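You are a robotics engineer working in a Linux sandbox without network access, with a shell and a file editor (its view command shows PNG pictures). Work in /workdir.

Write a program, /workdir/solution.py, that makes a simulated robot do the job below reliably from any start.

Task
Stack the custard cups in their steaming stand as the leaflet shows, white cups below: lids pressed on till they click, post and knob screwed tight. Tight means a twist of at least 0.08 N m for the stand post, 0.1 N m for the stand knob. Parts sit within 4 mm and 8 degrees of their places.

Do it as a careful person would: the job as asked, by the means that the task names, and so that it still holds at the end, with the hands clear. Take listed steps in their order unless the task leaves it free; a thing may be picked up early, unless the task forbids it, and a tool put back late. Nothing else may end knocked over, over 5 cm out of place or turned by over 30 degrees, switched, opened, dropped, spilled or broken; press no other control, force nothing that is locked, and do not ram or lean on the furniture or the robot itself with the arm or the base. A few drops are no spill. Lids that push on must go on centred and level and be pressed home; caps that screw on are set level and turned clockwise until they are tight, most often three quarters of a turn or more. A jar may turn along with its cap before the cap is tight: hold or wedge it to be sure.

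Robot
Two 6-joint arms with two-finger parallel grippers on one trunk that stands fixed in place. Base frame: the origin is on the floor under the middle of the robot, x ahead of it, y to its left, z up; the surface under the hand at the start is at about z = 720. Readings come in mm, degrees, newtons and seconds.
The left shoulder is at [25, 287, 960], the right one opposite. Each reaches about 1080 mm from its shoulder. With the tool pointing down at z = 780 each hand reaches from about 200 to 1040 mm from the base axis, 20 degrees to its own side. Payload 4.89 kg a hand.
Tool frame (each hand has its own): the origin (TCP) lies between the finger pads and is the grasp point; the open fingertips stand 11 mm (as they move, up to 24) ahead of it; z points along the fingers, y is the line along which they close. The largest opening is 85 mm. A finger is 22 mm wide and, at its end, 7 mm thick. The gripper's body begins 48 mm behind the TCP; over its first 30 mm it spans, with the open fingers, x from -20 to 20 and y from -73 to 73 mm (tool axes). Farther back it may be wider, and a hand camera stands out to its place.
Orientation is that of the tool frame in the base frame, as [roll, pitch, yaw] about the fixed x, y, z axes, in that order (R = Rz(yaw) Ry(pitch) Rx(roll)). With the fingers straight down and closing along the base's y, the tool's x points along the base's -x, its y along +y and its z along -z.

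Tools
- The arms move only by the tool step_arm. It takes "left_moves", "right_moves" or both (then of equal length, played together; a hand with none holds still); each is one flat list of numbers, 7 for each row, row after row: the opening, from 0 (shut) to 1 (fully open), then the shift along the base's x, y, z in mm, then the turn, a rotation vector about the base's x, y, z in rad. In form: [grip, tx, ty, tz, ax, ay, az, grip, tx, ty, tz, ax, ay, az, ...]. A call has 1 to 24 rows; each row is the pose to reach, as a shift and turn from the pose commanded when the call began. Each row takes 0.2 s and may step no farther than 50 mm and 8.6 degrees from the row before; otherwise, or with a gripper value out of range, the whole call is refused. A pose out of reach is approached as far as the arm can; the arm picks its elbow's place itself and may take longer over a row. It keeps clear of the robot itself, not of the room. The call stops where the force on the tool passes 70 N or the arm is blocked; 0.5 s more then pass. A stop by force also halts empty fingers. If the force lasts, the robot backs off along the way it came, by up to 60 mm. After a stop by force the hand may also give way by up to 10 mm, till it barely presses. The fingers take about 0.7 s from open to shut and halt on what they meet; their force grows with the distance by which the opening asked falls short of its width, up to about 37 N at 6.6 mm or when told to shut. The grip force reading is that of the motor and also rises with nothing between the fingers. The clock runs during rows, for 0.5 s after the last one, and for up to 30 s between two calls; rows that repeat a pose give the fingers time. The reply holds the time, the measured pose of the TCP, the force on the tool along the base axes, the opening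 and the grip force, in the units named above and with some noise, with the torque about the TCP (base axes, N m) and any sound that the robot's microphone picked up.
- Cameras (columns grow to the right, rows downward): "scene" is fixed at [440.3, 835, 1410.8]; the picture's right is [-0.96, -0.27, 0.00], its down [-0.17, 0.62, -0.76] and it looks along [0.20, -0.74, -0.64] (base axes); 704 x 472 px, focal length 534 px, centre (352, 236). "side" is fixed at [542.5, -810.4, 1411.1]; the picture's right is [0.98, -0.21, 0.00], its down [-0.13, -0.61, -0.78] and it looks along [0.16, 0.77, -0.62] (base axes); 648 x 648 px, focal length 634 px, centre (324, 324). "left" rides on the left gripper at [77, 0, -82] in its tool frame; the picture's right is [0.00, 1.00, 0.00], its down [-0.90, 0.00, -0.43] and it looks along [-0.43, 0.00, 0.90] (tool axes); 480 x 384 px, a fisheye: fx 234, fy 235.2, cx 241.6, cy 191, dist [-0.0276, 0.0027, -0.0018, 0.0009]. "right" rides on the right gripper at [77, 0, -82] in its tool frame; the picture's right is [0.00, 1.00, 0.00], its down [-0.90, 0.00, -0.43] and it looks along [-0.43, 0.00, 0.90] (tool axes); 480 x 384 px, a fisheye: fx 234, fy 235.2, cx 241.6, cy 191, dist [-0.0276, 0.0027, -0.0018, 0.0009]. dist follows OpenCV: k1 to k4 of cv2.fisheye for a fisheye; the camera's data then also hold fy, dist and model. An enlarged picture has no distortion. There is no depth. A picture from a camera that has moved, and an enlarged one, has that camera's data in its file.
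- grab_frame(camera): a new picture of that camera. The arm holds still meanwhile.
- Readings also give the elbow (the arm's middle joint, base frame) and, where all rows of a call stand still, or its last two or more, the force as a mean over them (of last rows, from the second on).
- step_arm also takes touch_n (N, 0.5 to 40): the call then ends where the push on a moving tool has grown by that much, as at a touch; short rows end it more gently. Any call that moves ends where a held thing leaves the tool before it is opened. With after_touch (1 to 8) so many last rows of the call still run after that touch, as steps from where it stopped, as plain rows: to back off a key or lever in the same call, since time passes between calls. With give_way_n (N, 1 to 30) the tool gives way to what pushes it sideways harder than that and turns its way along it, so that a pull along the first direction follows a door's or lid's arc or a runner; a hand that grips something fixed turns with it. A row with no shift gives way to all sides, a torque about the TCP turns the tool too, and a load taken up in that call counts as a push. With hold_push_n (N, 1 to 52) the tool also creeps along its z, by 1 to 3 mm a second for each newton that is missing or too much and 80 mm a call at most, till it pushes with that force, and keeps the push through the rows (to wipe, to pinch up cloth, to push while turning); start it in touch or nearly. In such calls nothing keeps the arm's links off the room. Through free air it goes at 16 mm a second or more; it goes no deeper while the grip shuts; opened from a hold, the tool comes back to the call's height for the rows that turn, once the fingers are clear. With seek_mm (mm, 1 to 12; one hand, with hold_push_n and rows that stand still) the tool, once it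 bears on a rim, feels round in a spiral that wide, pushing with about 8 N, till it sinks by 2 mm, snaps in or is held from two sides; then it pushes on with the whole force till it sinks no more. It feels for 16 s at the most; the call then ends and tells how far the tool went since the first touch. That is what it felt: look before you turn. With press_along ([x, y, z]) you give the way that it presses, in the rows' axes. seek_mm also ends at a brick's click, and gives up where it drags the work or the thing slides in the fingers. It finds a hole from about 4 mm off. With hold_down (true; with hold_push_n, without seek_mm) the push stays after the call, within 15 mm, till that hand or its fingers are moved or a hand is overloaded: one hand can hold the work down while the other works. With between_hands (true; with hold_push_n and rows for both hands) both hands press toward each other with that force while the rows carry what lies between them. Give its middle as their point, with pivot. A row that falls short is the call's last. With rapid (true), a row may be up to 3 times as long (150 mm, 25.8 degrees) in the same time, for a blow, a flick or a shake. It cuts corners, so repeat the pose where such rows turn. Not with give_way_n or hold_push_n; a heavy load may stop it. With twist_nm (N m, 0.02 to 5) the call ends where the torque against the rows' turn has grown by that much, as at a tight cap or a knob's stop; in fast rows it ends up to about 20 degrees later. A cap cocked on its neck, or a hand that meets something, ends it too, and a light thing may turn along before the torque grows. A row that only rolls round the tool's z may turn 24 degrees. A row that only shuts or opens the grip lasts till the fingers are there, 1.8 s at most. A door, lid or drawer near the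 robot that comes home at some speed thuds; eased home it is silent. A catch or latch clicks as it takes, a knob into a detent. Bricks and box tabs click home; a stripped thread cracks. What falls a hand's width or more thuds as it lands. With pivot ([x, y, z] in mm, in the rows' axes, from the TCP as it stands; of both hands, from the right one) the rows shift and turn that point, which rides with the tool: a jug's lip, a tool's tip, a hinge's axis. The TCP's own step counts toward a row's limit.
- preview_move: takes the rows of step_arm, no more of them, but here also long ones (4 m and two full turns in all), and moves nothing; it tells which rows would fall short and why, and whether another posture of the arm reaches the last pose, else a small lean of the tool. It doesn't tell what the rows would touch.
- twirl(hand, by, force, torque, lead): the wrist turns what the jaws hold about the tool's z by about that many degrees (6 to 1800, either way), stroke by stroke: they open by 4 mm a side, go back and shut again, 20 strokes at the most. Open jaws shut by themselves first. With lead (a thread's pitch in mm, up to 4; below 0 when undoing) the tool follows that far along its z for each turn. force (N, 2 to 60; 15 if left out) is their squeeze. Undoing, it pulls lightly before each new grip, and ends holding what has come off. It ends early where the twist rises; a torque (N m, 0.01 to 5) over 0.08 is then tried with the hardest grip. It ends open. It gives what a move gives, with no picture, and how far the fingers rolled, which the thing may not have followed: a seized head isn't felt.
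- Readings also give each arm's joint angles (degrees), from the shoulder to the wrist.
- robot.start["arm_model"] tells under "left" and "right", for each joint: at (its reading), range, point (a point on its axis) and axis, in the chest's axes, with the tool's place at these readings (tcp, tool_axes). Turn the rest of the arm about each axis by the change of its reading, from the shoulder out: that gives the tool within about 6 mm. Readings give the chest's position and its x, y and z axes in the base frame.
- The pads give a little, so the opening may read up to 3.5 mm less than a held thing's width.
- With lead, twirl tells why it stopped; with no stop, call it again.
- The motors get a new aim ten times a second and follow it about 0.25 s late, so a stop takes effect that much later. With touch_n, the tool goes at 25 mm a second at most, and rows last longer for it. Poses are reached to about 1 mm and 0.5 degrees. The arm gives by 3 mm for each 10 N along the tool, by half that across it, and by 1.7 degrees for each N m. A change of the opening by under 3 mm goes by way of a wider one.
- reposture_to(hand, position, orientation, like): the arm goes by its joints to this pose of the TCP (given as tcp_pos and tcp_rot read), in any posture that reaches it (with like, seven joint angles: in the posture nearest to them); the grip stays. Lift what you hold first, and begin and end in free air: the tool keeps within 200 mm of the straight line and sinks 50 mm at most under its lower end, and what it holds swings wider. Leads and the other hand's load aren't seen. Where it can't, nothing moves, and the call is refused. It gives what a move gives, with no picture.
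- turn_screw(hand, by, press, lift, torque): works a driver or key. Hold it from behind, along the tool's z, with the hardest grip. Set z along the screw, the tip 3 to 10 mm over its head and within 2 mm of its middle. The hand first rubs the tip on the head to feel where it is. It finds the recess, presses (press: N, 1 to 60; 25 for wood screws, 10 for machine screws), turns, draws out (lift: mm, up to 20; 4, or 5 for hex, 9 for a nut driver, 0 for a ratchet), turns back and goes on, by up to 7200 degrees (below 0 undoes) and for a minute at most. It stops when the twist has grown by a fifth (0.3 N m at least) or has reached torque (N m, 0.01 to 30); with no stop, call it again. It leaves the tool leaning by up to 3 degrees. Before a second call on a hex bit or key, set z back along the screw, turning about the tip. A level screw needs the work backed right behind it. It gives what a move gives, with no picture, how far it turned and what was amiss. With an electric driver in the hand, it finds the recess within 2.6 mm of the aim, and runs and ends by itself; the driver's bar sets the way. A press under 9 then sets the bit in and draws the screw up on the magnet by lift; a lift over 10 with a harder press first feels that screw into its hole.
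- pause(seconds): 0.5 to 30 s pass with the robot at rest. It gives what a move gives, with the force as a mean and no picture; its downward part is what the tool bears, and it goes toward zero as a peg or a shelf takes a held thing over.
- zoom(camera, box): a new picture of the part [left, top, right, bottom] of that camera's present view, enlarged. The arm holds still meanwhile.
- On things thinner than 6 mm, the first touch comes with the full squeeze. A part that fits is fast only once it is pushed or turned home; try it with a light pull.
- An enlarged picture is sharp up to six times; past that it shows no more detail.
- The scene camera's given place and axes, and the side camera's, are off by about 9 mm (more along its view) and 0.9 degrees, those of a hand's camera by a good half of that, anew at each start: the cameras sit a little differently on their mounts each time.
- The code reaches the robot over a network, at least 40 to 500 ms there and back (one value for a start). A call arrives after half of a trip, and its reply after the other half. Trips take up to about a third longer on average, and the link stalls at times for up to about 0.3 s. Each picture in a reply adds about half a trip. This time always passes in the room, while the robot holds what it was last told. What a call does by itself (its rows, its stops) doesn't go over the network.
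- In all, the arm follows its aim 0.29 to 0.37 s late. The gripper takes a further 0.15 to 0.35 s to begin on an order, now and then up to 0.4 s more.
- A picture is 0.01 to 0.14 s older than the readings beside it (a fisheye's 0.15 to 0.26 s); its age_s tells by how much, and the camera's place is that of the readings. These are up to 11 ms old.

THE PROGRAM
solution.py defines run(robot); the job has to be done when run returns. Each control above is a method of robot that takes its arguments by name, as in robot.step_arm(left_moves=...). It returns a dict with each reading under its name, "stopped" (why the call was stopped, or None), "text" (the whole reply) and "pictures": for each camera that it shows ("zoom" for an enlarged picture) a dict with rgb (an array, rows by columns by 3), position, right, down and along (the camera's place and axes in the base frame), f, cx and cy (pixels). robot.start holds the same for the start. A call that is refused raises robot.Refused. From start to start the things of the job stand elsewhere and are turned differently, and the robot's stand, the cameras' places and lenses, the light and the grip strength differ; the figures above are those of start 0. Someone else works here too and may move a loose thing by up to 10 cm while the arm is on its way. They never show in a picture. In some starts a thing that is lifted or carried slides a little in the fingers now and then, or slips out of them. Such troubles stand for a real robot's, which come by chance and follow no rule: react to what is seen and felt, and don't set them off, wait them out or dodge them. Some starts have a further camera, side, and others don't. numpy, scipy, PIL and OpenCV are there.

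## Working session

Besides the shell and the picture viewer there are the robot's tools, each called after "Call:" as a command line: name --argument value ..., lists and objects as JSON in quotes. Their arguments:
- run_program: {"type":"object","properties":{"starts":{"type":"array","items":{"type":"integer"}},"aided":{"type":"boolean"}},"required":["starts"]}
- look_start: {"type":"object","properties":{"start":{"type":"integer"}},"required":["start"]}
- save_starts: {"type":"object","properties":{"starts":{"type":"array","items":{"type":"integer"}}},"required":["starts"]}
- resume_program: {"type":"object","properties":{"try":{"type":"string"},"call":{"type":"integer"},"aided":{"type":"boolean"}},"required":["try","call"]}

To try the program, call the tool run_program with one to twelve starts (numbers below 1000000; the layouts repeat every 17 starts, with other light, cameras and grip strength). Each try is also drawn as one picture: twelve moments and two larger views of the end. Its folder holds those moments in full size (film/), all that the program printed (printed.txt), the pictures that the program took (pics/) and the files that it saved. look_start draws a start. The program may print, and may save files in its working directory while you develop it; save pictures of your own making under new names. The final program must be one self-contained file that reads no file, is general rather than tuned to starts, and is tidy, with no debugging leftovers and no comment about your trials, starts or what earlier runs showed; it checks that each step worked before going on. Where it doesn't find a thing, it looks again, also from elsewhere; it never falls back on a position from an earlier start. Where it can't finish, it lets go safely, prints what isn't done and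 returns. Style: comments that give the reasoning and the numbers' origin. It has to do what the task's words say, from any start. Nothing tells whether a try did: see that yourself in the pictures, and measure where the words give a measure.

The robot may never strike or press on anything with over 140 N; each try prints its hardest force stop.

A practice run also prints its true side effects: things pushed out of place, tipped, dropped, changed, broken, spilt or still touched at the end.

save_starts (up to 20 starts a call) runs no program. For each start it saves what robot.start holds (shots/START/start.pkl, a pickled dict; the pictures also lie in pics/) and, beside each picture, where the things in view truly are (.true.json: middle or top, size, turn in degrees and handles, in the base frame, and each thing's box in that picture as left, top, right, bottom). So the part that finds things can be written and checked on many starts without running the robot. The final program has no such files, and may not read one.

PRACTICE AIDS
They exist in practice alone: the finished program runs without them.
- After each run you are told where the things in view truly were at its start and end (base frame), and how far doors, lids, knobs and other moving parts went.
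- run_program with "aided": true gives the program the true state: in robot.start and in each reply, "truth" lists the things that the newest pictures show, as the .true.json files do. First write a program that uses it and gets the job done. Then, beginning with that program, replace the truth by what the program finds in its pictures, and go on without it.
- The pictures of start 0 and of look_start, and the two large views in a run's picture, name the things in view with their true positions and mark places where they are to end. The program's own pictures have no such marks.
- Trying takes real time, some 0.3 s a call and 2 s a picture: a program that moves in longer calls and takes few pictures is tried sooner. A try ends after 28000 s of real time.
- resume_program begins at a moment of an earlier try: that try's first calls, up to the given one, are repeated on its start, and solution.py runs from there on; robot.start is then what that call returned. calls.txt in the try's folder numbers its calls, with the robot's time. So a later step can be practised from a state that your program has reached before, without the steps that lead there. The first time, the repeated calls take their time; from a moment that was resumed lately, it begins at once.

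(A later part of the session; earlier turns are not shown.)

```bash
cd /workdir; ls -la . src dev runs; cat src/a_base.py
```

```text
.:
total 52
drwxr-xr-x  8 agent agent  4096 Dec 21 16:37 .
drwxr-xr-x 22 root  root   4096 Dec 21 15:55 ..
drwxr-xr-x  2 agent agent  4096 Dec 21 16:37 dev
drwxr-xr-x  2 agent agent  4096 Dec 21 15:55 pics
drwxr-xr-x  7 agent agent  4096 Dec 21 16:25 runs
drwxr-xr-x 19 agent agent  4096 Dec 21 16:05 shots
-rw-r--r--  1 agent agent 20279 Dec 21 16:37 solution.py
drwxr-xr-x  2 agent agent  4096 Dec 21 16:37 src
drwxr-xr-x  3 agent agent  4096 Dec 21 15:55 start0

dev:
total 48
drwxr-xr-x 2 agent agent 4096 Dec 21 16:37 .
drwxr-xr-x 8 agent agent 4096 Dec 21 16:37 ..
-rw-r--r-- 1 agent agent 4329 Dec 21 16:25 base.py
-rw-r--r-- 1 agent agent  814 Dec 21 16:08 e1.py
-rw-r--r-- 1 agent agent 1111 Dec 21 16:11 e2.py
-rw-r--r-- 1 agent agent 1482 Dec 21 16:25 e3.py
-rw-r--r-- 1 agent agent 1562 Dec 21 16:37 e4.py
-rw-r--r-- 1 agent agent 2576 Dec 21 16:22 fit2.py
-rw-r--r-- 1 agent agent 4547 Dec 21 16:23 fitx.py
-rw-r--r-- 1 agent agent  660 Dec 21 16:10 mont.py

runs:
total 28
drwxr-xr-x 7 agent agent 4096 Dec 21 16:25 .
drwxr-xr-x 8 agent agent 4096 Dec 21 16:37 ..
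drwxr-xr-x 4 agent agent 4096 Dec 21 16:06 002_start0
drwxr-xr-x 4 agent agent 4096 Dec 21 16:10 003_start0
drwxr-xr-x 4 agent agent 4096 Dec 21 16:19 004_start0
drwxr-xr-x 4 agent agent 4096 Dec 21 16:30 005_start0
drwxr-xr-x 4 agent agent 4096 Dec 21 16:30 005_start17

src:
total 32
drwxr-xr-x 2 agent agent 4096 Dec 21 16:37 .
drwxr-xr-x 8 agent agent 4096 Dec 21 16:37 ..
-rw-r--r-- 1 agent agent 6694 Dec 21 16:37 a_base.py
-rw-r--r-- 1 agent agent 8197 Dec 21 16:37 b_arm.py
-rw-r--r-- 1 agent agent 3826 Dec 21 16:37 c_view.py
"""Stack six custard cups in their steaming stand, in the order of the leaflet.

Every part is round, so each is described by a few circles and walls, and is
located by laying that outline over the edges in the hand cameras' pictures.
A part is looked at before it is taken and again in the fingers before it is
set down; each step is then checked by touch, sound or a further picture.

Lengths are in mm, angles in degrees, forces in N and torques in N m.  Poses
are 4 x 4 matrices in the base frame unless they say otherwise.
"""
import math
from dataclasses import dataclass, field

import cv2
import numpy as np
from scipy.ndimage import gaussian_filter1d, maximum_filter, maximum_filter1d
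from scipy.optimize import least_squares
from scipy.spatial.transform import Rotation

TABLE = 720.0       # height of the table, as the task gives it
BOARD = TABLE + 8   # top of the wooden board on which most parts are laid out


class Setback(Exception):
    """A step went wrong in a way that a fresh look and a new attempt may cure."""


# ------------------------------------------------------------------ geometry

X, Y, Z = np.eye(3)
DOWN = np.diag([-1.0, 1.0, -1.0])   # fingers down, camera on the robot's side


def turn(axis, degrees):
    return Rotation.from_rotvec(np.multiply.outer(np.radians(degrees), axis)).as_matrix()


def pose(position=(0, 0, 0), rotation=np.eye(3)):
    result = np.zeros(np.shape(rotation)[:-2] + (4, 4))
    result[..., :3, :3], result[..., :3, 3], result[..., 3, 3] = rotation, position, 1
    return result


def shifted(frame, shift):
    result = frame.copy()
    result[..., :3, 3] += shift
    return result


def apply(frame, points):
    return points @ np.swapaxes(frame[..., :3, :3], -1, -2) + frame[..., None, :3, 3]


inverse = np.linalg.inv


def unit(vectors):
    return vectors / np.maximum(np.linalg.norm(vectors, axis=-1, keepdims=True), 1e-9)


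def wrap(degrees, period=360):
    return (degrees + period / 2) % period - period / 2


def bearing(vector):
    return np.degrees(np.arctan2(vector[..., 1], vector[..., 0]))


def tilt(frame):
    return math.degrees(math.acos(np.clip(frame[2, 2], -1, 1)))


def apart(a, b):
    """Level distance between the origins of two poses."""
    return math.dist(a[:2, 3], b[:2, 3])


def circle(radius, count):
    angles = np.linspace(0, 2 * np.pi, count, endpoint=False)
    return radius * np.c_[np.cos(angles), np.sin(angles), np.zeros(count)]


# --------------------------------------------------------------------- parts

@dataclass
class Shape:
    """A part in its own frame: the origin under its middle, z up its axis.

    The sizes are measured on the parts, from calibrated close-ups.
    """
    solids: list    # cones (x, y, z0, r0, z1, r1) that fill and hide space
    rims: list      # circles (x, y, z, r) that show as edges
    backs: list     # rounded rims, sharp only where they form the silhouette
    walls: list     # cones whose sides show as edges
    width: float    # across the place where the fingers hold it
    tips: float     # height on the axis to which the fingertips reach
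    leans: tuple    # angles between tool and axis at which it can be held

    @property
    def height(self):
        return max(solid[4] for solid in self.solids)

    @property
    def radius(self):
        return max(solid[5] for solid in self.solids)


PLATE = 2.5                      # thickness of a tier's plate
SEATS = circle(53.0, 3)          # middles of a tier's three rings
CUP_WALL = (0, 0, 0, 22.5, 41, 26)
POST_WALLS = [(0, 0, 0, 8, 128.5, 8), (0, 0, 129, 3, 143, 3)]
KNOB_WALLS = [(0, 0, 0, 12, 16, 12), (0, 0, 16, 18.3, 29, 18.3)]
TUBE = (0, 0, PLATE, 13, 56, 13)

SHAPES = {
    "foot": Shape(solids=[(0, 0, 10, 88, 14, 88), (0, 0, 14, 3, 28, 3)],
                  rims=[(0, 0, 14, 88)], backs=[], walls=[(0, 0, 17, 3, 28, 3)],
                  width=6, tips=18.5, leans=(0, 10, 20, 30)),
    "post": Shape(solids=POST_WALLS,
                  rims=[(0, 0, 0, 8), (0, 0, 128.7, 7.7), (0, 0, 143, 2.4)], backs=[],
                  walls=POST_WALLS, width=16, tips=96, leans=(0, 10, 20, 30, 40, 50)),
    "tier": Shape(solids=[(0, 0, 0, 85, PLATE, 85), TUBE],
                  rims=[(0, 0, PLATE, 85), (0, 0, 56, 13), (0, 0, 56, 8.7)]
                  + [(x, y, 10.5, r) for x, y, _ in SEATS for r in (24.4, 26.7)],
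                  backs=[], walls=[TUBE], width=26, tips=36, leans=(0, 10, 20, 30, 35, 40)),
    "cup": Shape(solids=[CUP_WALL],
                 rims=[(0, 0, 0, 22.5), (0, 0, 41.3, 26), (0, 0, 41.9, 23.4)], backs=[],
                 walls=[CUP_WALL], width=52, tips=23, leans=(0, 10, -10, 20, 30)),
    "lid": Shape(solids=[(0, 0, 0, 30, 10.4, 30)],
                 rims=[(0, 0, 0, 30)], backs=[(0, 0, 11.3, 29.6)], walls=[],
                 width=60, tips=2, leans=(0, 10, -10, 20)),
    "cover": Shape(solids=[(0, 0, 0, 82, 3, 82), (0, 0, 3, 15, 18, 15)],
                   rims=[(0, 0, 3, 82), (0, 0, 18, 15), (0, 0, 18, 8.7)], backs=[], walls=[],
                   width=30, tips=5, leans=(0, 10, 20, 30)),
    "knob": Shape(solids=KNOB_WALLS,
                  rims=[(0, 0, 0, 12), (0, 0, 16, 18.3), (0, 0, 29, 18.3)], backs=[],
                  walls=KNOB_WALLS, width=37, tips=14, leans=(0, 10, 20, 30)),
}


@dataclass(eq=False)
class Part:
    kind: str
    pose: np.ndarray
    colour: str = ""
    quality: float = 0.0    # how well its outline matched the last pictures

    @property
    def shape(self):
        return SHAPES[self.kind]

    @property
    def name(self):
        return f"{self.colour} {self.kind}".strip()

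    @property
    def middle(self):
        return self.pose[:3, 3] + self.pose[:3, 2] * self.shape.height / 2

    def hull(self):
        """Points round its solids, in its own frame."""
        return np.vstack([circle(r, 8 + int(r / 2)) + (x, y, z)
                          for x, y, z0, r0, z1, r1 in self.shape.solids
                          for z, r in zip(np.linspace(z0, z1, 3), np.linspace(r0, r1, 3))])

    def columns(self):
        """Upright cylinders (x, y, radius, top) that cover it and all below it."""
        solids = self.shape.solids
        if self.kind == "tier":
            solids = solids + [(x, y, 0, 27, 11, 27) for x, y, _ in SEATS]
        slope = math.sin(math.radians(tilt(self.pose)))
        result = []
        for x, y, z0, r0, z1, r1 in solids:
            count = 1 + int((z1 - z0) * slope / 5)
            for share in np.linspace(1, 0, count):
                radius = r0 + (r1 - r0) * share
                p = self.pose @ (x, y, z0 + (z1 - z0) * share, 1)
                result.append((p[0], p[1], radius, p[2] + radius * slope))
        return result
```

```bash
cd /workdir; cat src/b_arm.py; cat src/c_view.py; cat dev/e4.py
```

```text
# ---------------------------------------------------------------------- arms

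WIDEST = 85.0
REACH_MARGIN = 8     # the arm model is good to about 6 mm
ROLL_LIMIT = 165     # the last joint ends at 175 degrees either way
# Where the hand camera is meant to sit in the tool frame; its axes are the columns.
MOUNT = pose((77, 0, -82), np.array([[0, 1, 0], [-0.9023, 0, -0.4311], [-0.4311, 0, 0.9023]]).T)


def tip_depth(opening):
    """How far the fingertips stand ahead of the TCP: they swing on 57 mm links."""
    return 24.2 - 57 + math.sqrt(57 ** 2 - (opening / 2 - 5.5) ** 2)


def hand_boxes(opening):
    """The hand as boxes (low corner, high corner) in the tool frame, measured on it."""
    half, tip = opening / 2, tip_depth(opening)
    finger = [((-11, half, tip - 6), (11, half + 7.5, tip)),
              ((-11, half, tip - 38), (11, half + 13, tip - 6)),
              ((-17, half + 1, tip - 56), (17, half + 32, tip - 38)),
              ((-19, half / 2 + 6, -92), (19, 63 + opening / 7, tip - 56))]
    mirrored = [((a[0], -b[1], a[2]), (b[0], -a[1], b[2])) for a, b in finger]
    return np.array(finger + mirrored + [
        ((-19, -42, -98), (19, 42, -48)),       # palm
        ((-38, -22, -200), (38, 22, -98)),      # round body, as two crossed boxes
        ((-22, -38, -200), (22, 38, -98)),
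        ((-55, -17, -118), (-31, 17, -82)),     # box opposite the camera
        ((38, -6, -125), (64, 6, -100)),        # camera bracket
        ((64, -14, -113), (98, 14, -80))])      # camera


def hand_points(opening):
    """Points on the hand's boxes, close enough that the post cannot pass between."""
    clouds = []
    for low, high in hand_boxes(opening):
        axes = [np.linspace(a, b, 2 + int((b - a) / step))
                for a, b, step in zip(low, high, (11, 11, 22))]
        grid = np.stack(np.meshgrid(*axes), -1).reshape(-1, 3)
        clouds.append(grid[((grid == low) | (grid == high)).any(1)])
    return np.vstack(clouds)


class Arm:
    """One arm with its hand, its camera and what it holds."""

    def __init__(self, robot, side):
        self.robot, self.side = robot, side
        self.lens = robot.start["pictures"][side]
        self.mount = MOUNT
        self.load = None        # the part in the fingers
        self.hold = None        # its pose in the tool frame
        self.read(robot.start)
        self.grip = self.opening

        model = robot.start["arm_model"][side]
        points = np.array(model["point"]) + robot.start["chest position"]
        across = np.array(model["axis"][1])

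        def link(a, b):
            return np.linalg.norm(np.cross(b - a, across))

        self.base = points[0]
        self.length = link(points[1], points[3]) + link(points[3], points[4])
        self.offset = (points[5] - points[0]) @ across
        self.wrist = abs((points[6] - points[5]) @ model["axis"][5])
        self.hand = abs((np.subtract(model["tcp"], model["point"][5])) @ model["axis"][6])

    def read(self, reply):
        self.reply = reply
        angles = Rotation.from_euler("xyz", reply[f"{self.side}_tcp_rot"], degrees=True)
        self.pose = pose(reply[f"{self.side}_tcp_pos"], angles.as_matrix())
        self.opening = reply[f"{self.side}_opening"]
        self.force = np.array(reply.get(f"{self.side}_mean force", reply[f"{self.side}_ft_force"]))
        if self.load:
            self.load.pose = self.pose @ self.hold
        return reply["stopped"]

    def posture(self, poses):
        """For tool poses: spare reach, the last joint's angle, the wrist joints' places."""
        z = poses[..., :3, 2]
        centre = poses[..., :3, 3] - self.hand * z
        out = centre - self.base
        distance = np.maximum(np.hypot(out[..., 0], out[..., 1]), abs(self.offset) + 1)
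        azimuth = np.arctan2(out[..., 1], out[..., 0]) - np.arcsin(self.offset / distance)
        across = np.stack([-np.sin(azimuth), np.cos(azimuth), 0 * azimuth], -1)
        forward = unit(np.cross(z, across))
        inner = centre - self.wrist * forward
        outer = inner - self.offset * across
        spare = self.length - np.linalg.norm(outer - self.base, axis=-1)
        # Stay well off the wrist's singularity and the circle round the base.
        sound = (abs((z * across).sum(-1)) < 0.85) & (distance > 2 * abs(self.offset))
        roll = np.degrees(np.arctan2(-(poses[..., :3, 1] * forward).sum(-1),
                                     -(poses[..., :3, 0] * forward).sum(-1)))
        return np.where(sound, spare, -1000), roll, np.stack([centre, inner, outer], -2)

    def reaches(self, poses, margin=REACH_MARGIN):
        spare, roll, _ = self.posture(poses)
        return (spare > margin) & (abs(roll) < ROLL_LIMIT)

    def drawn_in(self, goal):
        """The pose, pulled toward the arm's base as far as it takes to reach it."""
        inward = unit((self.base - goal[:3, 3]) * (1, 1, 0))
        for distance in range(0, 400, 5):
            near = shifted(goal, inward * distance)
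            if self.posture(near)[0] > 2 * REACH_MARGIN:
                return near
        return goal

    def between(self, start, goal, shares):
        """Poses on the way; the hand swivels the way round that its last joint allows."""
        swivel = wrap(bearing(goal[:3, 1]) - bearing(start[:3, 1]))
        roll = self.posture(goal)[1] - self.posture(start)[1]
        swivel += 360 * round((roll - swivel) / 360)
        rest = Rotation.from_matrix(turn(Z, -swivel) @ goal[:3, :3] @ start[:3, :3].T).as_rotvec()
        leaning = Rotation.from_rotvec(np.outer(shares, rest)).as_matrix()
        return pose(start[:3, 3] + np.outer(shares, goal[:3, 3] - start[:3, 3]),
                    turn(Z, swivel * shares) @ leaning @ start[:3, :3])

    def rows(self, waypoints, stride):
        """One pose for each row of step_arm, eased in and out."""
        result, start = [], self.pose
        for goal in waypoints:
            trial = self.between(start, goal, np.linspace(0, 1, 9))[:, :3, :3]
            angle = np.degrees(Rotation.from_matrix(
                trial[1:] @ trial[:-1].transpose(0, 2, 1)).magnitude().max() * 8)
            # A row may turn by 8.6 degrees.
            count = math.ceil(max(math.dist(start[:3, 3], goal[:3, 3]) / stride, angle / 8, 1))
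            shares = np.arange(1, count + 1) / count
            if count > 1:
                shares = np.r_[0.35 / count, shares[:-1], 1 - 0.3 / count, 1]
            result += list(self.between(start, goal, shares))
            start = goal
        return result

    def move(self, *waypoints, opening=None, stride=45, rest=1, **options):
        """Go through the waypoints; tells why the move was stopped, if it was.

        Rows count from the measured pose, so each move also takes out the
        error that the last one left.  Resting rows let the arm settle.
        """
        if opening is not None:
            self.grip = min(opening, WIDEST)
        rows, origin = self.rows(waypoints or [self.pose], stride), self.pose
        rows += rows[-1:] * rest
        # 21 rows of 8 degrees keep a call's rotation vectors under half a turn.
        calls = math.ceil(len(rows) / 21)
        for batch in np.array_split(np.array(rows), calls):
            turns = Rotation.from_matrix(batch[:, :3, :3] @ origin[:3, :3].T).as_rotvec()
            table = np.c_[np.full(len(batch), self.grip / WIDEST),
                          batch[:, :3, 3] - origin[:3, 3], turns]
            stopped = self.read(self.robot.step_arm(
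                **{f"{self.side}_moves": table.ravel().tolist()}, **options))
            if stopped:
                return stopped
            origin = batch[-1]
        return None

    def zoom(self, points, pad=4):
        """An enlarged picture of the hand camera that takes in these points."""
        pixels = project(self.lens, apply(inverse(self.pose @ self.mount), points))
        size = self.lens["rgb"].shape[1::-1]
        low = np.clip(pixels.min(0) - pad, 0, np.subtract(size, 30))
        high = np.clip(pixels.max(0) + pad, low + 30, size)
        reply = self.robot.zoom(camera=self.side, box=[int(v) for v in (*low, *high)])
        return View(reply["pictures"]["zoom"], self)


# ------------------------------------------------------------------ pictures

def project(lens, points):
    """Pixels of points given in the camera's frame."""
    x, y, z = np.moveaxis(points, -1, 0)
    if lens.get("model") == "fisheye":
        radius = np.maximum(np.hypot(x, y), 1e-9)
        angle = np.arctan2(radius, z)
        scale = angle * np.polyval([*lens["dist"][::-1], 1], angle ** 2) / radius
    else:
        scale = 1 / np.maximum(z, 1e-3)
    return np.stack([lens["cx"] + lens["f"] * x * scale,
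                     lens["cy"] + lens.get("fy", lens["f"]) * y * scale], -1)


def sample(image, pixels):
    pixels = np.clip(pixels, -10, 5000).astype(np.float32)
    return cv2.remap(image, pixels[..., 0], pixels[..., 1], cv2.INTER_LINEAR,
                     borderMode=cv2.BORDER_REPLICATE)


class View:
    """A picture with the pose it was taken from."""

    def __init__(self, picture, arm=None):
        self.lens, self.arm = picture, arm
        self.rgb = picture["rgb"].astype(np.float32) / 255
        # Colour counts for more than lightness, in which shadows and gleams differ.
        self.lab = cv2.cvtColor(self.rgb, cv2.COLOR_RGB2Lab) * np.float32([1, 1.5, 1.5])
        if arm:
            self.tool, self.opening = arm.pose, arm.opening

    @property
    def pose(self):
        if self.arm:
            return self.tool @ self.arm.mount
        axes = [self.lens[name] for name in ("right", "down", "along")]
        return pose(self.lens["position"], np.transpose(axes))

    @property
    def eye(self):
        return self.pose[:3, 3]

    def pixels(self, points):
        camera = self.pose
        return project(self.lens, (points - camera[:3, 3]) @ camera[:3, :3])

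    def frames(self, points):
        pixels = self.pixels(points)
        return ((pixels > 2) & (pixels < np.subtract(self.rgb.shape[1::-1], 3))).all(-1)

    def shows(self, points, parts=()):
        """Which points are in the picture and hidden by neither the hand nor a part."""
        shown = self.frames(points)
        if self.arm:
            ends = apply(inverse(self.tool), points)
            eye = self.arm.mount[:3, 3]
            for low, high in hand_boxes(self.opening)[:9]:
                with np.errstate(divide="ignore", invalid="ignore"):
                    a, b = (low - 1 - eye) / (ends - eye), (high + 1 - eye) / (ends - eye)
                enter, leave = np.minimum(a, b).max(-1), np.maximum(a, b).min(-1)
                shown &= (enter > leave) | (enter > 1) | (leave < 0)
        for part in parts:
            back = inverse(part.pose)
            ends = apply(back, points)
            rays = apply(back, self.eye[None]) - ends
            rise = np.where(abs(rays[:, 2]) < 1e-6, 1e-6, rays[:, 2])
            for x, y, z0, r0, z1, r1 in part.shape.solids:
                # A ray is deepest in a cone where it passes the axis, or at an end face.
                a, b = (z0 + 0.1 - ends[:, 2]) / rise, (z1 - 0.1 - ends[:, 2]) / rise
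                first, last = np.maximum(np.minimum(a, b), 0), np.minimum(np.maximum(a, b), 1)
                offset = ends[:, :2] - (x, y)
                nearest = -(offset * rays[:, :2]).sum(1) / ((rays[:, :2] ** 2).sum(1) + 1e-9)
                for share in (first, last, np.clip(nearest, first, last)):
                    radius = r0 + (r1 - r0) * (ends[:, 2] + share * rise - z0) / (z1 - z0)
                    gap = np.linalg.norm(offset + share[:, None] * rays[:, :2], axis=1) - radius
                    shown &= (first > last) | (gap > -0.15)
        return shown

    def hsv(self, points):
        """Median hue (degrees), saturation and value at these points."""
        colour = np.median(sample(self.rgb, self.pixels(points)[None])[0], axis=0)
        return cv2.cvtColor(colour[None, None], cv2.COLOR_RGB2HSV)[0, 0]


import pickle
LOG=[]
def keep(v,tag):
    LOG.append(dict(pic=v.lens,tool=v.tool,opening=v.opening,side=v.arm.side,tag=tag))
def handpose(p,yaw=0,lean=0): return pose(p,turn(Z,yaw)@turn(Y,-lean)@DOWN)
def run(robot):
    T=robot.start['truth']; F=np.array([t['centre'] for t in T if t['name']=='stand foot'][0])
    post=np.array([t['centre'] for t in T if t['name']=='stand post'][0])
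    arms={s:Arm(robot,s) for s in ('left','right')}
    for s,sg in (('right',-1),('left',1)): arms[s].move(handpose((500,sg*520,1080)))
    for s,sg in (('right',-1),('left',1)):
        A=arms[s]
        for dy in (390,130):
            g=A.drawn_in(handpose((F[0]-140,F[1]+sg*dy,1060),0,10))
            print(A.move(g,rest=2),g[:3,3],A.pose[:3,3],A.posture(A.pose)[:2],A.reply[s+'_joint angles'])
            keep(View(robot.zoom(camera=s,box=[110,30,374,270])['pictures']['zoom'],A),'survey')
        lids=[t for t in T if t['name']=='cup lid']
        P=np.array(min(lids,key=lambda t:np.hypot(t['centre'][0]-300,t['centre'][1]-F[1]-sg*150)+10*t['tilt'])['centre'])
        az=bearing(P-A.base)
        for d,yaw,lean in ((220,0,0),(110,0,25),(110,65,-15),(62,65,0),(62,-65,0),(130,-65,0)):
            g=handpose(P,az+yaw,lean); g=shifted(g,-g[:3,2]*d); g[2,3]=max(g[2,3],796)
            st=A.move(g,rest=2); print(st,(A.pose-g)[:3,3].round(1),np.round(A.posture(A.pose)[:2],1),A.reply[s+'_joint angles'])
            keep(A.zoom(P+circle(45,12)),('cal',P))
        A.move(shifted(A.pose,Z*150),handpose((500,sg*520,1080)))
    pickle.dump(LOG,open('log.pkl','wb'))
```

```bash
cd /workdir; cat dev/fit2.py; cat dev/fitx.py; cat dev/mont.py
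```

```text
import sys; sys.path.insert(0,'/workdir/dev')
from fitx import *
from scipy.ndimage import maximum_filter1d, gaussian_filter1d
def lab(z): return cv2.cvtColor(z['rgb'].astype(np.float32)/255,cv2.COLOR_RGB2Lab)*np.float32([1,1.5,1.5])
def moved(p,R,d): return p+d[:3],Rot.from_rotvec(np.radians([d[3],d[4],0])).as_matrix()@R@Rz(d[5])
def profiles(img,uv,n,half,step):
    s=np.arange(-half-1,half+2)*step; t=n[:,::-1]*[1,-1]; rows=[]
    for o in (-1.5,0,1.5):
        q=(uv[:,None]+n[:,None]*s[None,:,None]+t[:,None]*o*max(step,1)).astype(np.float32)
        rows.append(cv2.remap(img,q[...,0],q[...,1],cv2.INTER_LINEAR,borderMode=cv2.BORDER_REPLICATE))
    m=sum(rows)/3
    G=np.linalg.norm(m[:,2:]-m[:,:-2],axis=2)/(2*step)-np.linalg.norm(rows[2]-rows[0],axis=2)[:,1:-1]/(3*max(step,1))*.5
    return np.maximum(G,0)
def search(cams,shape,p,R,spread,seed=0):
    rng=np.random.default_rng(seed); spread=np.array(spread,float); labs=[lab(c) for c in cams]
    for scale in (1,.35,.12):
        Js=[];Es=[];steps=[]
        for cam,img in zip(cams,labs):
            P,T,vis,I=outline(*shape,R.T@(cam['position']-p),n=48); P,T=P[vis],T[vis]
            uv=project(cam,P@R.T+p); t=project(cam,(P+.1*T)@R.T+p)-uv; n=t[:,::-1]*[1,-1]; n/=np.linalg.norm(n,axis=1)[:,None]
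            J=[]
            for d in np.diag(spread*scale*.01):
                p2,R2=moved(p,R,d); J.append(((project(cam,P@R2.T+p2)-uv)*n).sum(1)*100)
            J=np.array(J).T; step=max(.5,np.percentile(np.linalg.norm(J,axis=1),90)*1.3/40)
            sig=max(.9,step*.8); G=profiles(cv2.GaussianBlur(img,(0,0),sig),uv,n,40,step)*sig
            E=G/(G+2.); E=E-gaussian_filter1d(E,4*sig/step,axis=1)*.7
            Js.append(J/step); Es.append(E)
        J=np.vstack(Js).astype(np.float32); E=np.vstack(Es); row=np.arange(len(E))*81
        X=rng.uniform(-1,1,(3000,6)).astype(np.float32); X[0]=0
        for w,noise in ((5,.15),(3,.08),(3,.04),(1,.02),(1,.01),(1,0)):
            tab=gaussian_filter1d(maximum_filter1d(E,w,axis=1),.7,axis=1).ravel()
            sc=tab[np.clip((X@J.T+40.5).astype(int),0,80)+row].mean(1)
            best=X[np.argsort(-sc)[:40]]
            X=np.vstack([best,(np.repeat(best,25,0)+noise*rng.standard_normal((1000,6))).astype(np.float32)])
        p,R=moved(p,R,best[0]*spread*scale)
    return p,R,sc.max()
def toq(p,R):
    z=R[:,2]; ax=np.cross([0,0,1],z); a=np.degrees(np.arcsin(np.linalg.norm(ax))); rv=ax/max(np.linalg.norm(ax),1e-9)*a
    Y=Rot.from_rotvec(np.radians(rv)).as_matrix().T@R
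    return list(p)+[rv[0],rv[1],np.degrees(np.arctan2(Y[1,0],Y[0,0]))]
import sys; sys.path.insert(0,'/workdir/dev')
from base import *
from scipy.optimize import least_squares
np.set_printoptions(precision=2,suppress=True,linewidth=200)
def camof(z,cal,mode=0):
    C=np.array([z['right'],z['down'],z['along']]).T
    u,_,vt=np.linalg.svd(C); C=u@vt
    pos=z['position']
    if mode==2: C=rpy(z['rot'])@CAMR
    if mode>=1: pos=np.array(z['tcp'])+C@CAMR.T@np.array([77,0,-82.])
    pos=pos+C@CAMR.T@cal[:3]; C=C@Rot.from_rotvec(np.radians(cal[3:])).as_matrix()
    return dict(z,position=pos,right=C[:,0],down=C[:,1],along=C[:,2])
def outline(rims,walls,solids,sil,eye,n=72):
    P=[];T=[];I=[]
    a=np.linspace(0,2*np.pi,n,endpoint=False); c,s=np.cos(a),np.sin(a)
    for i,(x,y,z,r) in enumerate(rims):
        P.append(np.c_[x+r*c,y+r*s,z+0*c]); T.append(np.c_[-s,c,0*c]); I+= [i]*n
    for i,(x,y,z0,r0,z1,r1) in enumerate(walls):
        d=eye[:2]-[x,y]; re=r0+(r1-r0)*(eye[2]-z0)/(z1-z0); b=math.atan2(d[1],d[0]); w=math.acos(np.clip(re/np.hypot(*d),-1,1))
        t=np.linspace(.08,.92,12)[:,None]
        for q in (b-w,b+w):
            A=np.array([x+r0*math.cos(q),y+r0*math.sin(q),z0]);B=np.array([x+r1*math.cos(q),y+r1*math.sin(q),z1])
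            P.append(A+(B-A)*t); T.append(np.tile((B-A)/np.linalg.norm(B-A),(12,1))); I+=[len(rims)+i]*12
    P=np.vstack(P);T=np.vstack(T); vis=np.ones(len(P),bool)
    D=eye-P
    for x,y,z0,r0,z1,r1 in solids:
        for z in np.linspace(z0+.05,z1-.05,12):
            t=(z-P[:,2])/D[:,2]; Q=P+D*t[:,None]
            vis&=~((t>0)&(np.hypot(Q[:,0]-x,Q[:,1]-y)<r0+(r1-r0)*(z-z0)/(z1-z0)-.12))
    I=np.array(I)
    if sil:
        for i in sil:
            m=I==i; rad=P[m,:2]-rims[i][:2]; vis[m]&=((eye[:2]-P[m,:2])*rad).sum(1)<0
    return P,T,vis,I
def measure(img,uv,nrm,k):
    s=np.arange(-k-2,k+2.01,.5); tg=nrm[:,::-1]*[1,-1]; prof=0
    for o in (-2,0,2):
        q=(uv[:,None]+nrm[:,None]*s[None,:,None]+tg[:,None]*o).astype(np.float32)
        prof=prof+cv2.remap(img,q[...,0],q[...,1],cv2.INTER_LINEAR,borderMode=cv2.BORDER_REPLICATE)/3
    g=np.linalg.norm(prof[:,2:]-prof[:,:-2],axis=2); s=s[1:-1]
    pk=(g[:,1:-1]>=g[:,2:])&(g[:,1:-1]>g[:,:-2]); sc=pk*g[:,1:-1]**.7*np.exp(-.5*(s[1:-1]/(k*.7))**2)
    j=sc.argmax(1)+1; i=np.arange(len(uv)); a,b,c=g[i,j-1],g[i,j],g[i,j+1]
    return s[j]+.5*np.clip(.5*(a-c)/np.minimum(a-2*b+c,-1e-6),-1,1), b*(sc.max(1)>0)
def prep(z): return cv2.GaussianBlur(cv2.cvtColor(z['rgb'].astype(np.float32)/255,cv2.COLOR_RGB2Lab)*np.float32([1,1.5,1.5]),(0,0),1.0)
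def pose(q): return np.array(q[:3]),Rot.from_rotvec(np.radians([q[3],q[4],0])).as_matrix()@Rz(q[5])
def shift(img,uv,n,reach=70):
    gx=cv2.Sobel(cv2.GaussianBlur(img,(0,0),2),-1,1,0)/8; gy=cv2.Sobel(cv2.GaussianBlur(img,(0,0),2),-1,0,1)/8
    g=np.arange(-reach,reach+1,2); dx,dy=np.meshgrid(g,g); sc=0
    for u,m in zip(uv,n):
        X=np.clip((u[0]+dx).round().astype(int),0,479);Y=np.clip((u[1]+dy).round().astype(int),0,479)
        sc=sc+np.sqrt(np.linalg.norm(gx[Y,X]*m[0]+gy[Y,X]*m[1],axis=-1))
    j=sc.argmax(); return np.array([dx.flat[j],dy.flat[j]])
def solve(pics,unpack,x0,ks=(10,10,8,5,3,3),prior=None,mode=0,draw=None,coarse=True):
    x=np.array(x0,float); ims=[prep(z) for z in pics]
    def geo(x,i):
        cal,q,shape=unpack(x,i); cam=camof(pics[i],cal,mode); p,R=pose(q)
        P,T,vis,I=outline(*shape,R.T@(cam['position']-p)); uv=project(cam,P@R.T+p); return uv,vis,I,project(cam,(P+T*.5)@R.T+p)-uv
    for it,k in enumerate(ks):
        obs=[]
        for i in range(len(pics)):
            uv,vis,I,t=geo(x,i); n=t[:,::-1]*[1,-1]; n/=np.linalg.norm(n,axis=1)[:,None]
            if it==0 and coarse: uv=uv+shift(ims[i],uv[vis],n[vis])
            d,g=measure(ims[i],uv,n,k); ok=vis&(g>.8)&(uv>3).all(1)&(uv<476).all(1)
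            obs.append((ok,uv+n*d[:,None],n,I))
        def res(x):
            r=[((geo(x,i)[0]-o[1])*o[2]).sum(1)[o[0]] for i,o in enumerate(obs)]
            if prior is not None: r.append((x-x0)*prior)
            return np.concatenate(r)
        s=least_squares(res,x,loss='cauchy',f_scale=max(.5,k/6),max_nfev=15,x_scale=1.0,diff_step=None); x=s.x
    out=[np.median(abs(((geo(x,i)[0]-o[1])*o[2]).sum(1)[o[0]])) for i,o in enumerate(obs)]
    if draw:
        for i,z in enumerate(pics):
            im=cv2.resize(z['rgb'][:,:,::-1],None,fx=2,fy=2,interpolation=cv2.INTER_CUBIC); uv,vis,I,t=geo(x,i)
            for u in uv[vis]: cv2.circle(im,(int((u[0]*2+.5)*16),int((u[1]*2+.5)*16)),20,(255,0,255),-1,cv2.LINE_AA,4)
            cv2.imwrite(f'/tmp/{draw}{i}.png',im)
    return x,np.array(out),s
import sys, cv2, numpy as np
# usage: mont.py out cols size files...
out,cols,size=sys.argv[1],int(sys.argv[2]),int(sys.argv[3]); ims=[]
for f in sys.argv[4:]:
    im=cv2.imread(f); s=size/max(im.shape[:2]); im=cv2.resize(im,None,fx=s,fy=s,interpolation=cv2.INTER_AREA if s<1 else cv2.INTER_CUBIC)
    cv2.putText(im,f.split('/')[-1][:14],(3,14),0,0.45,(0,0,255),1); ims.append(im)
h=max(i.shape[0] for i in ims); w=max(i.shape[1] for i in ims)
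ims=[cv2.copyMakeBorder(i,0,h-i.shape[0],0,w-i.shape[1],0) for i in ims]
while len(ims)%cols: ims.append(np.zeros_like(ims[0]))
cv2.imwrite(out,np.vstack([np.hstack(ims[i:i+cols]) for i in range(0,len(ims),cols)]))
```

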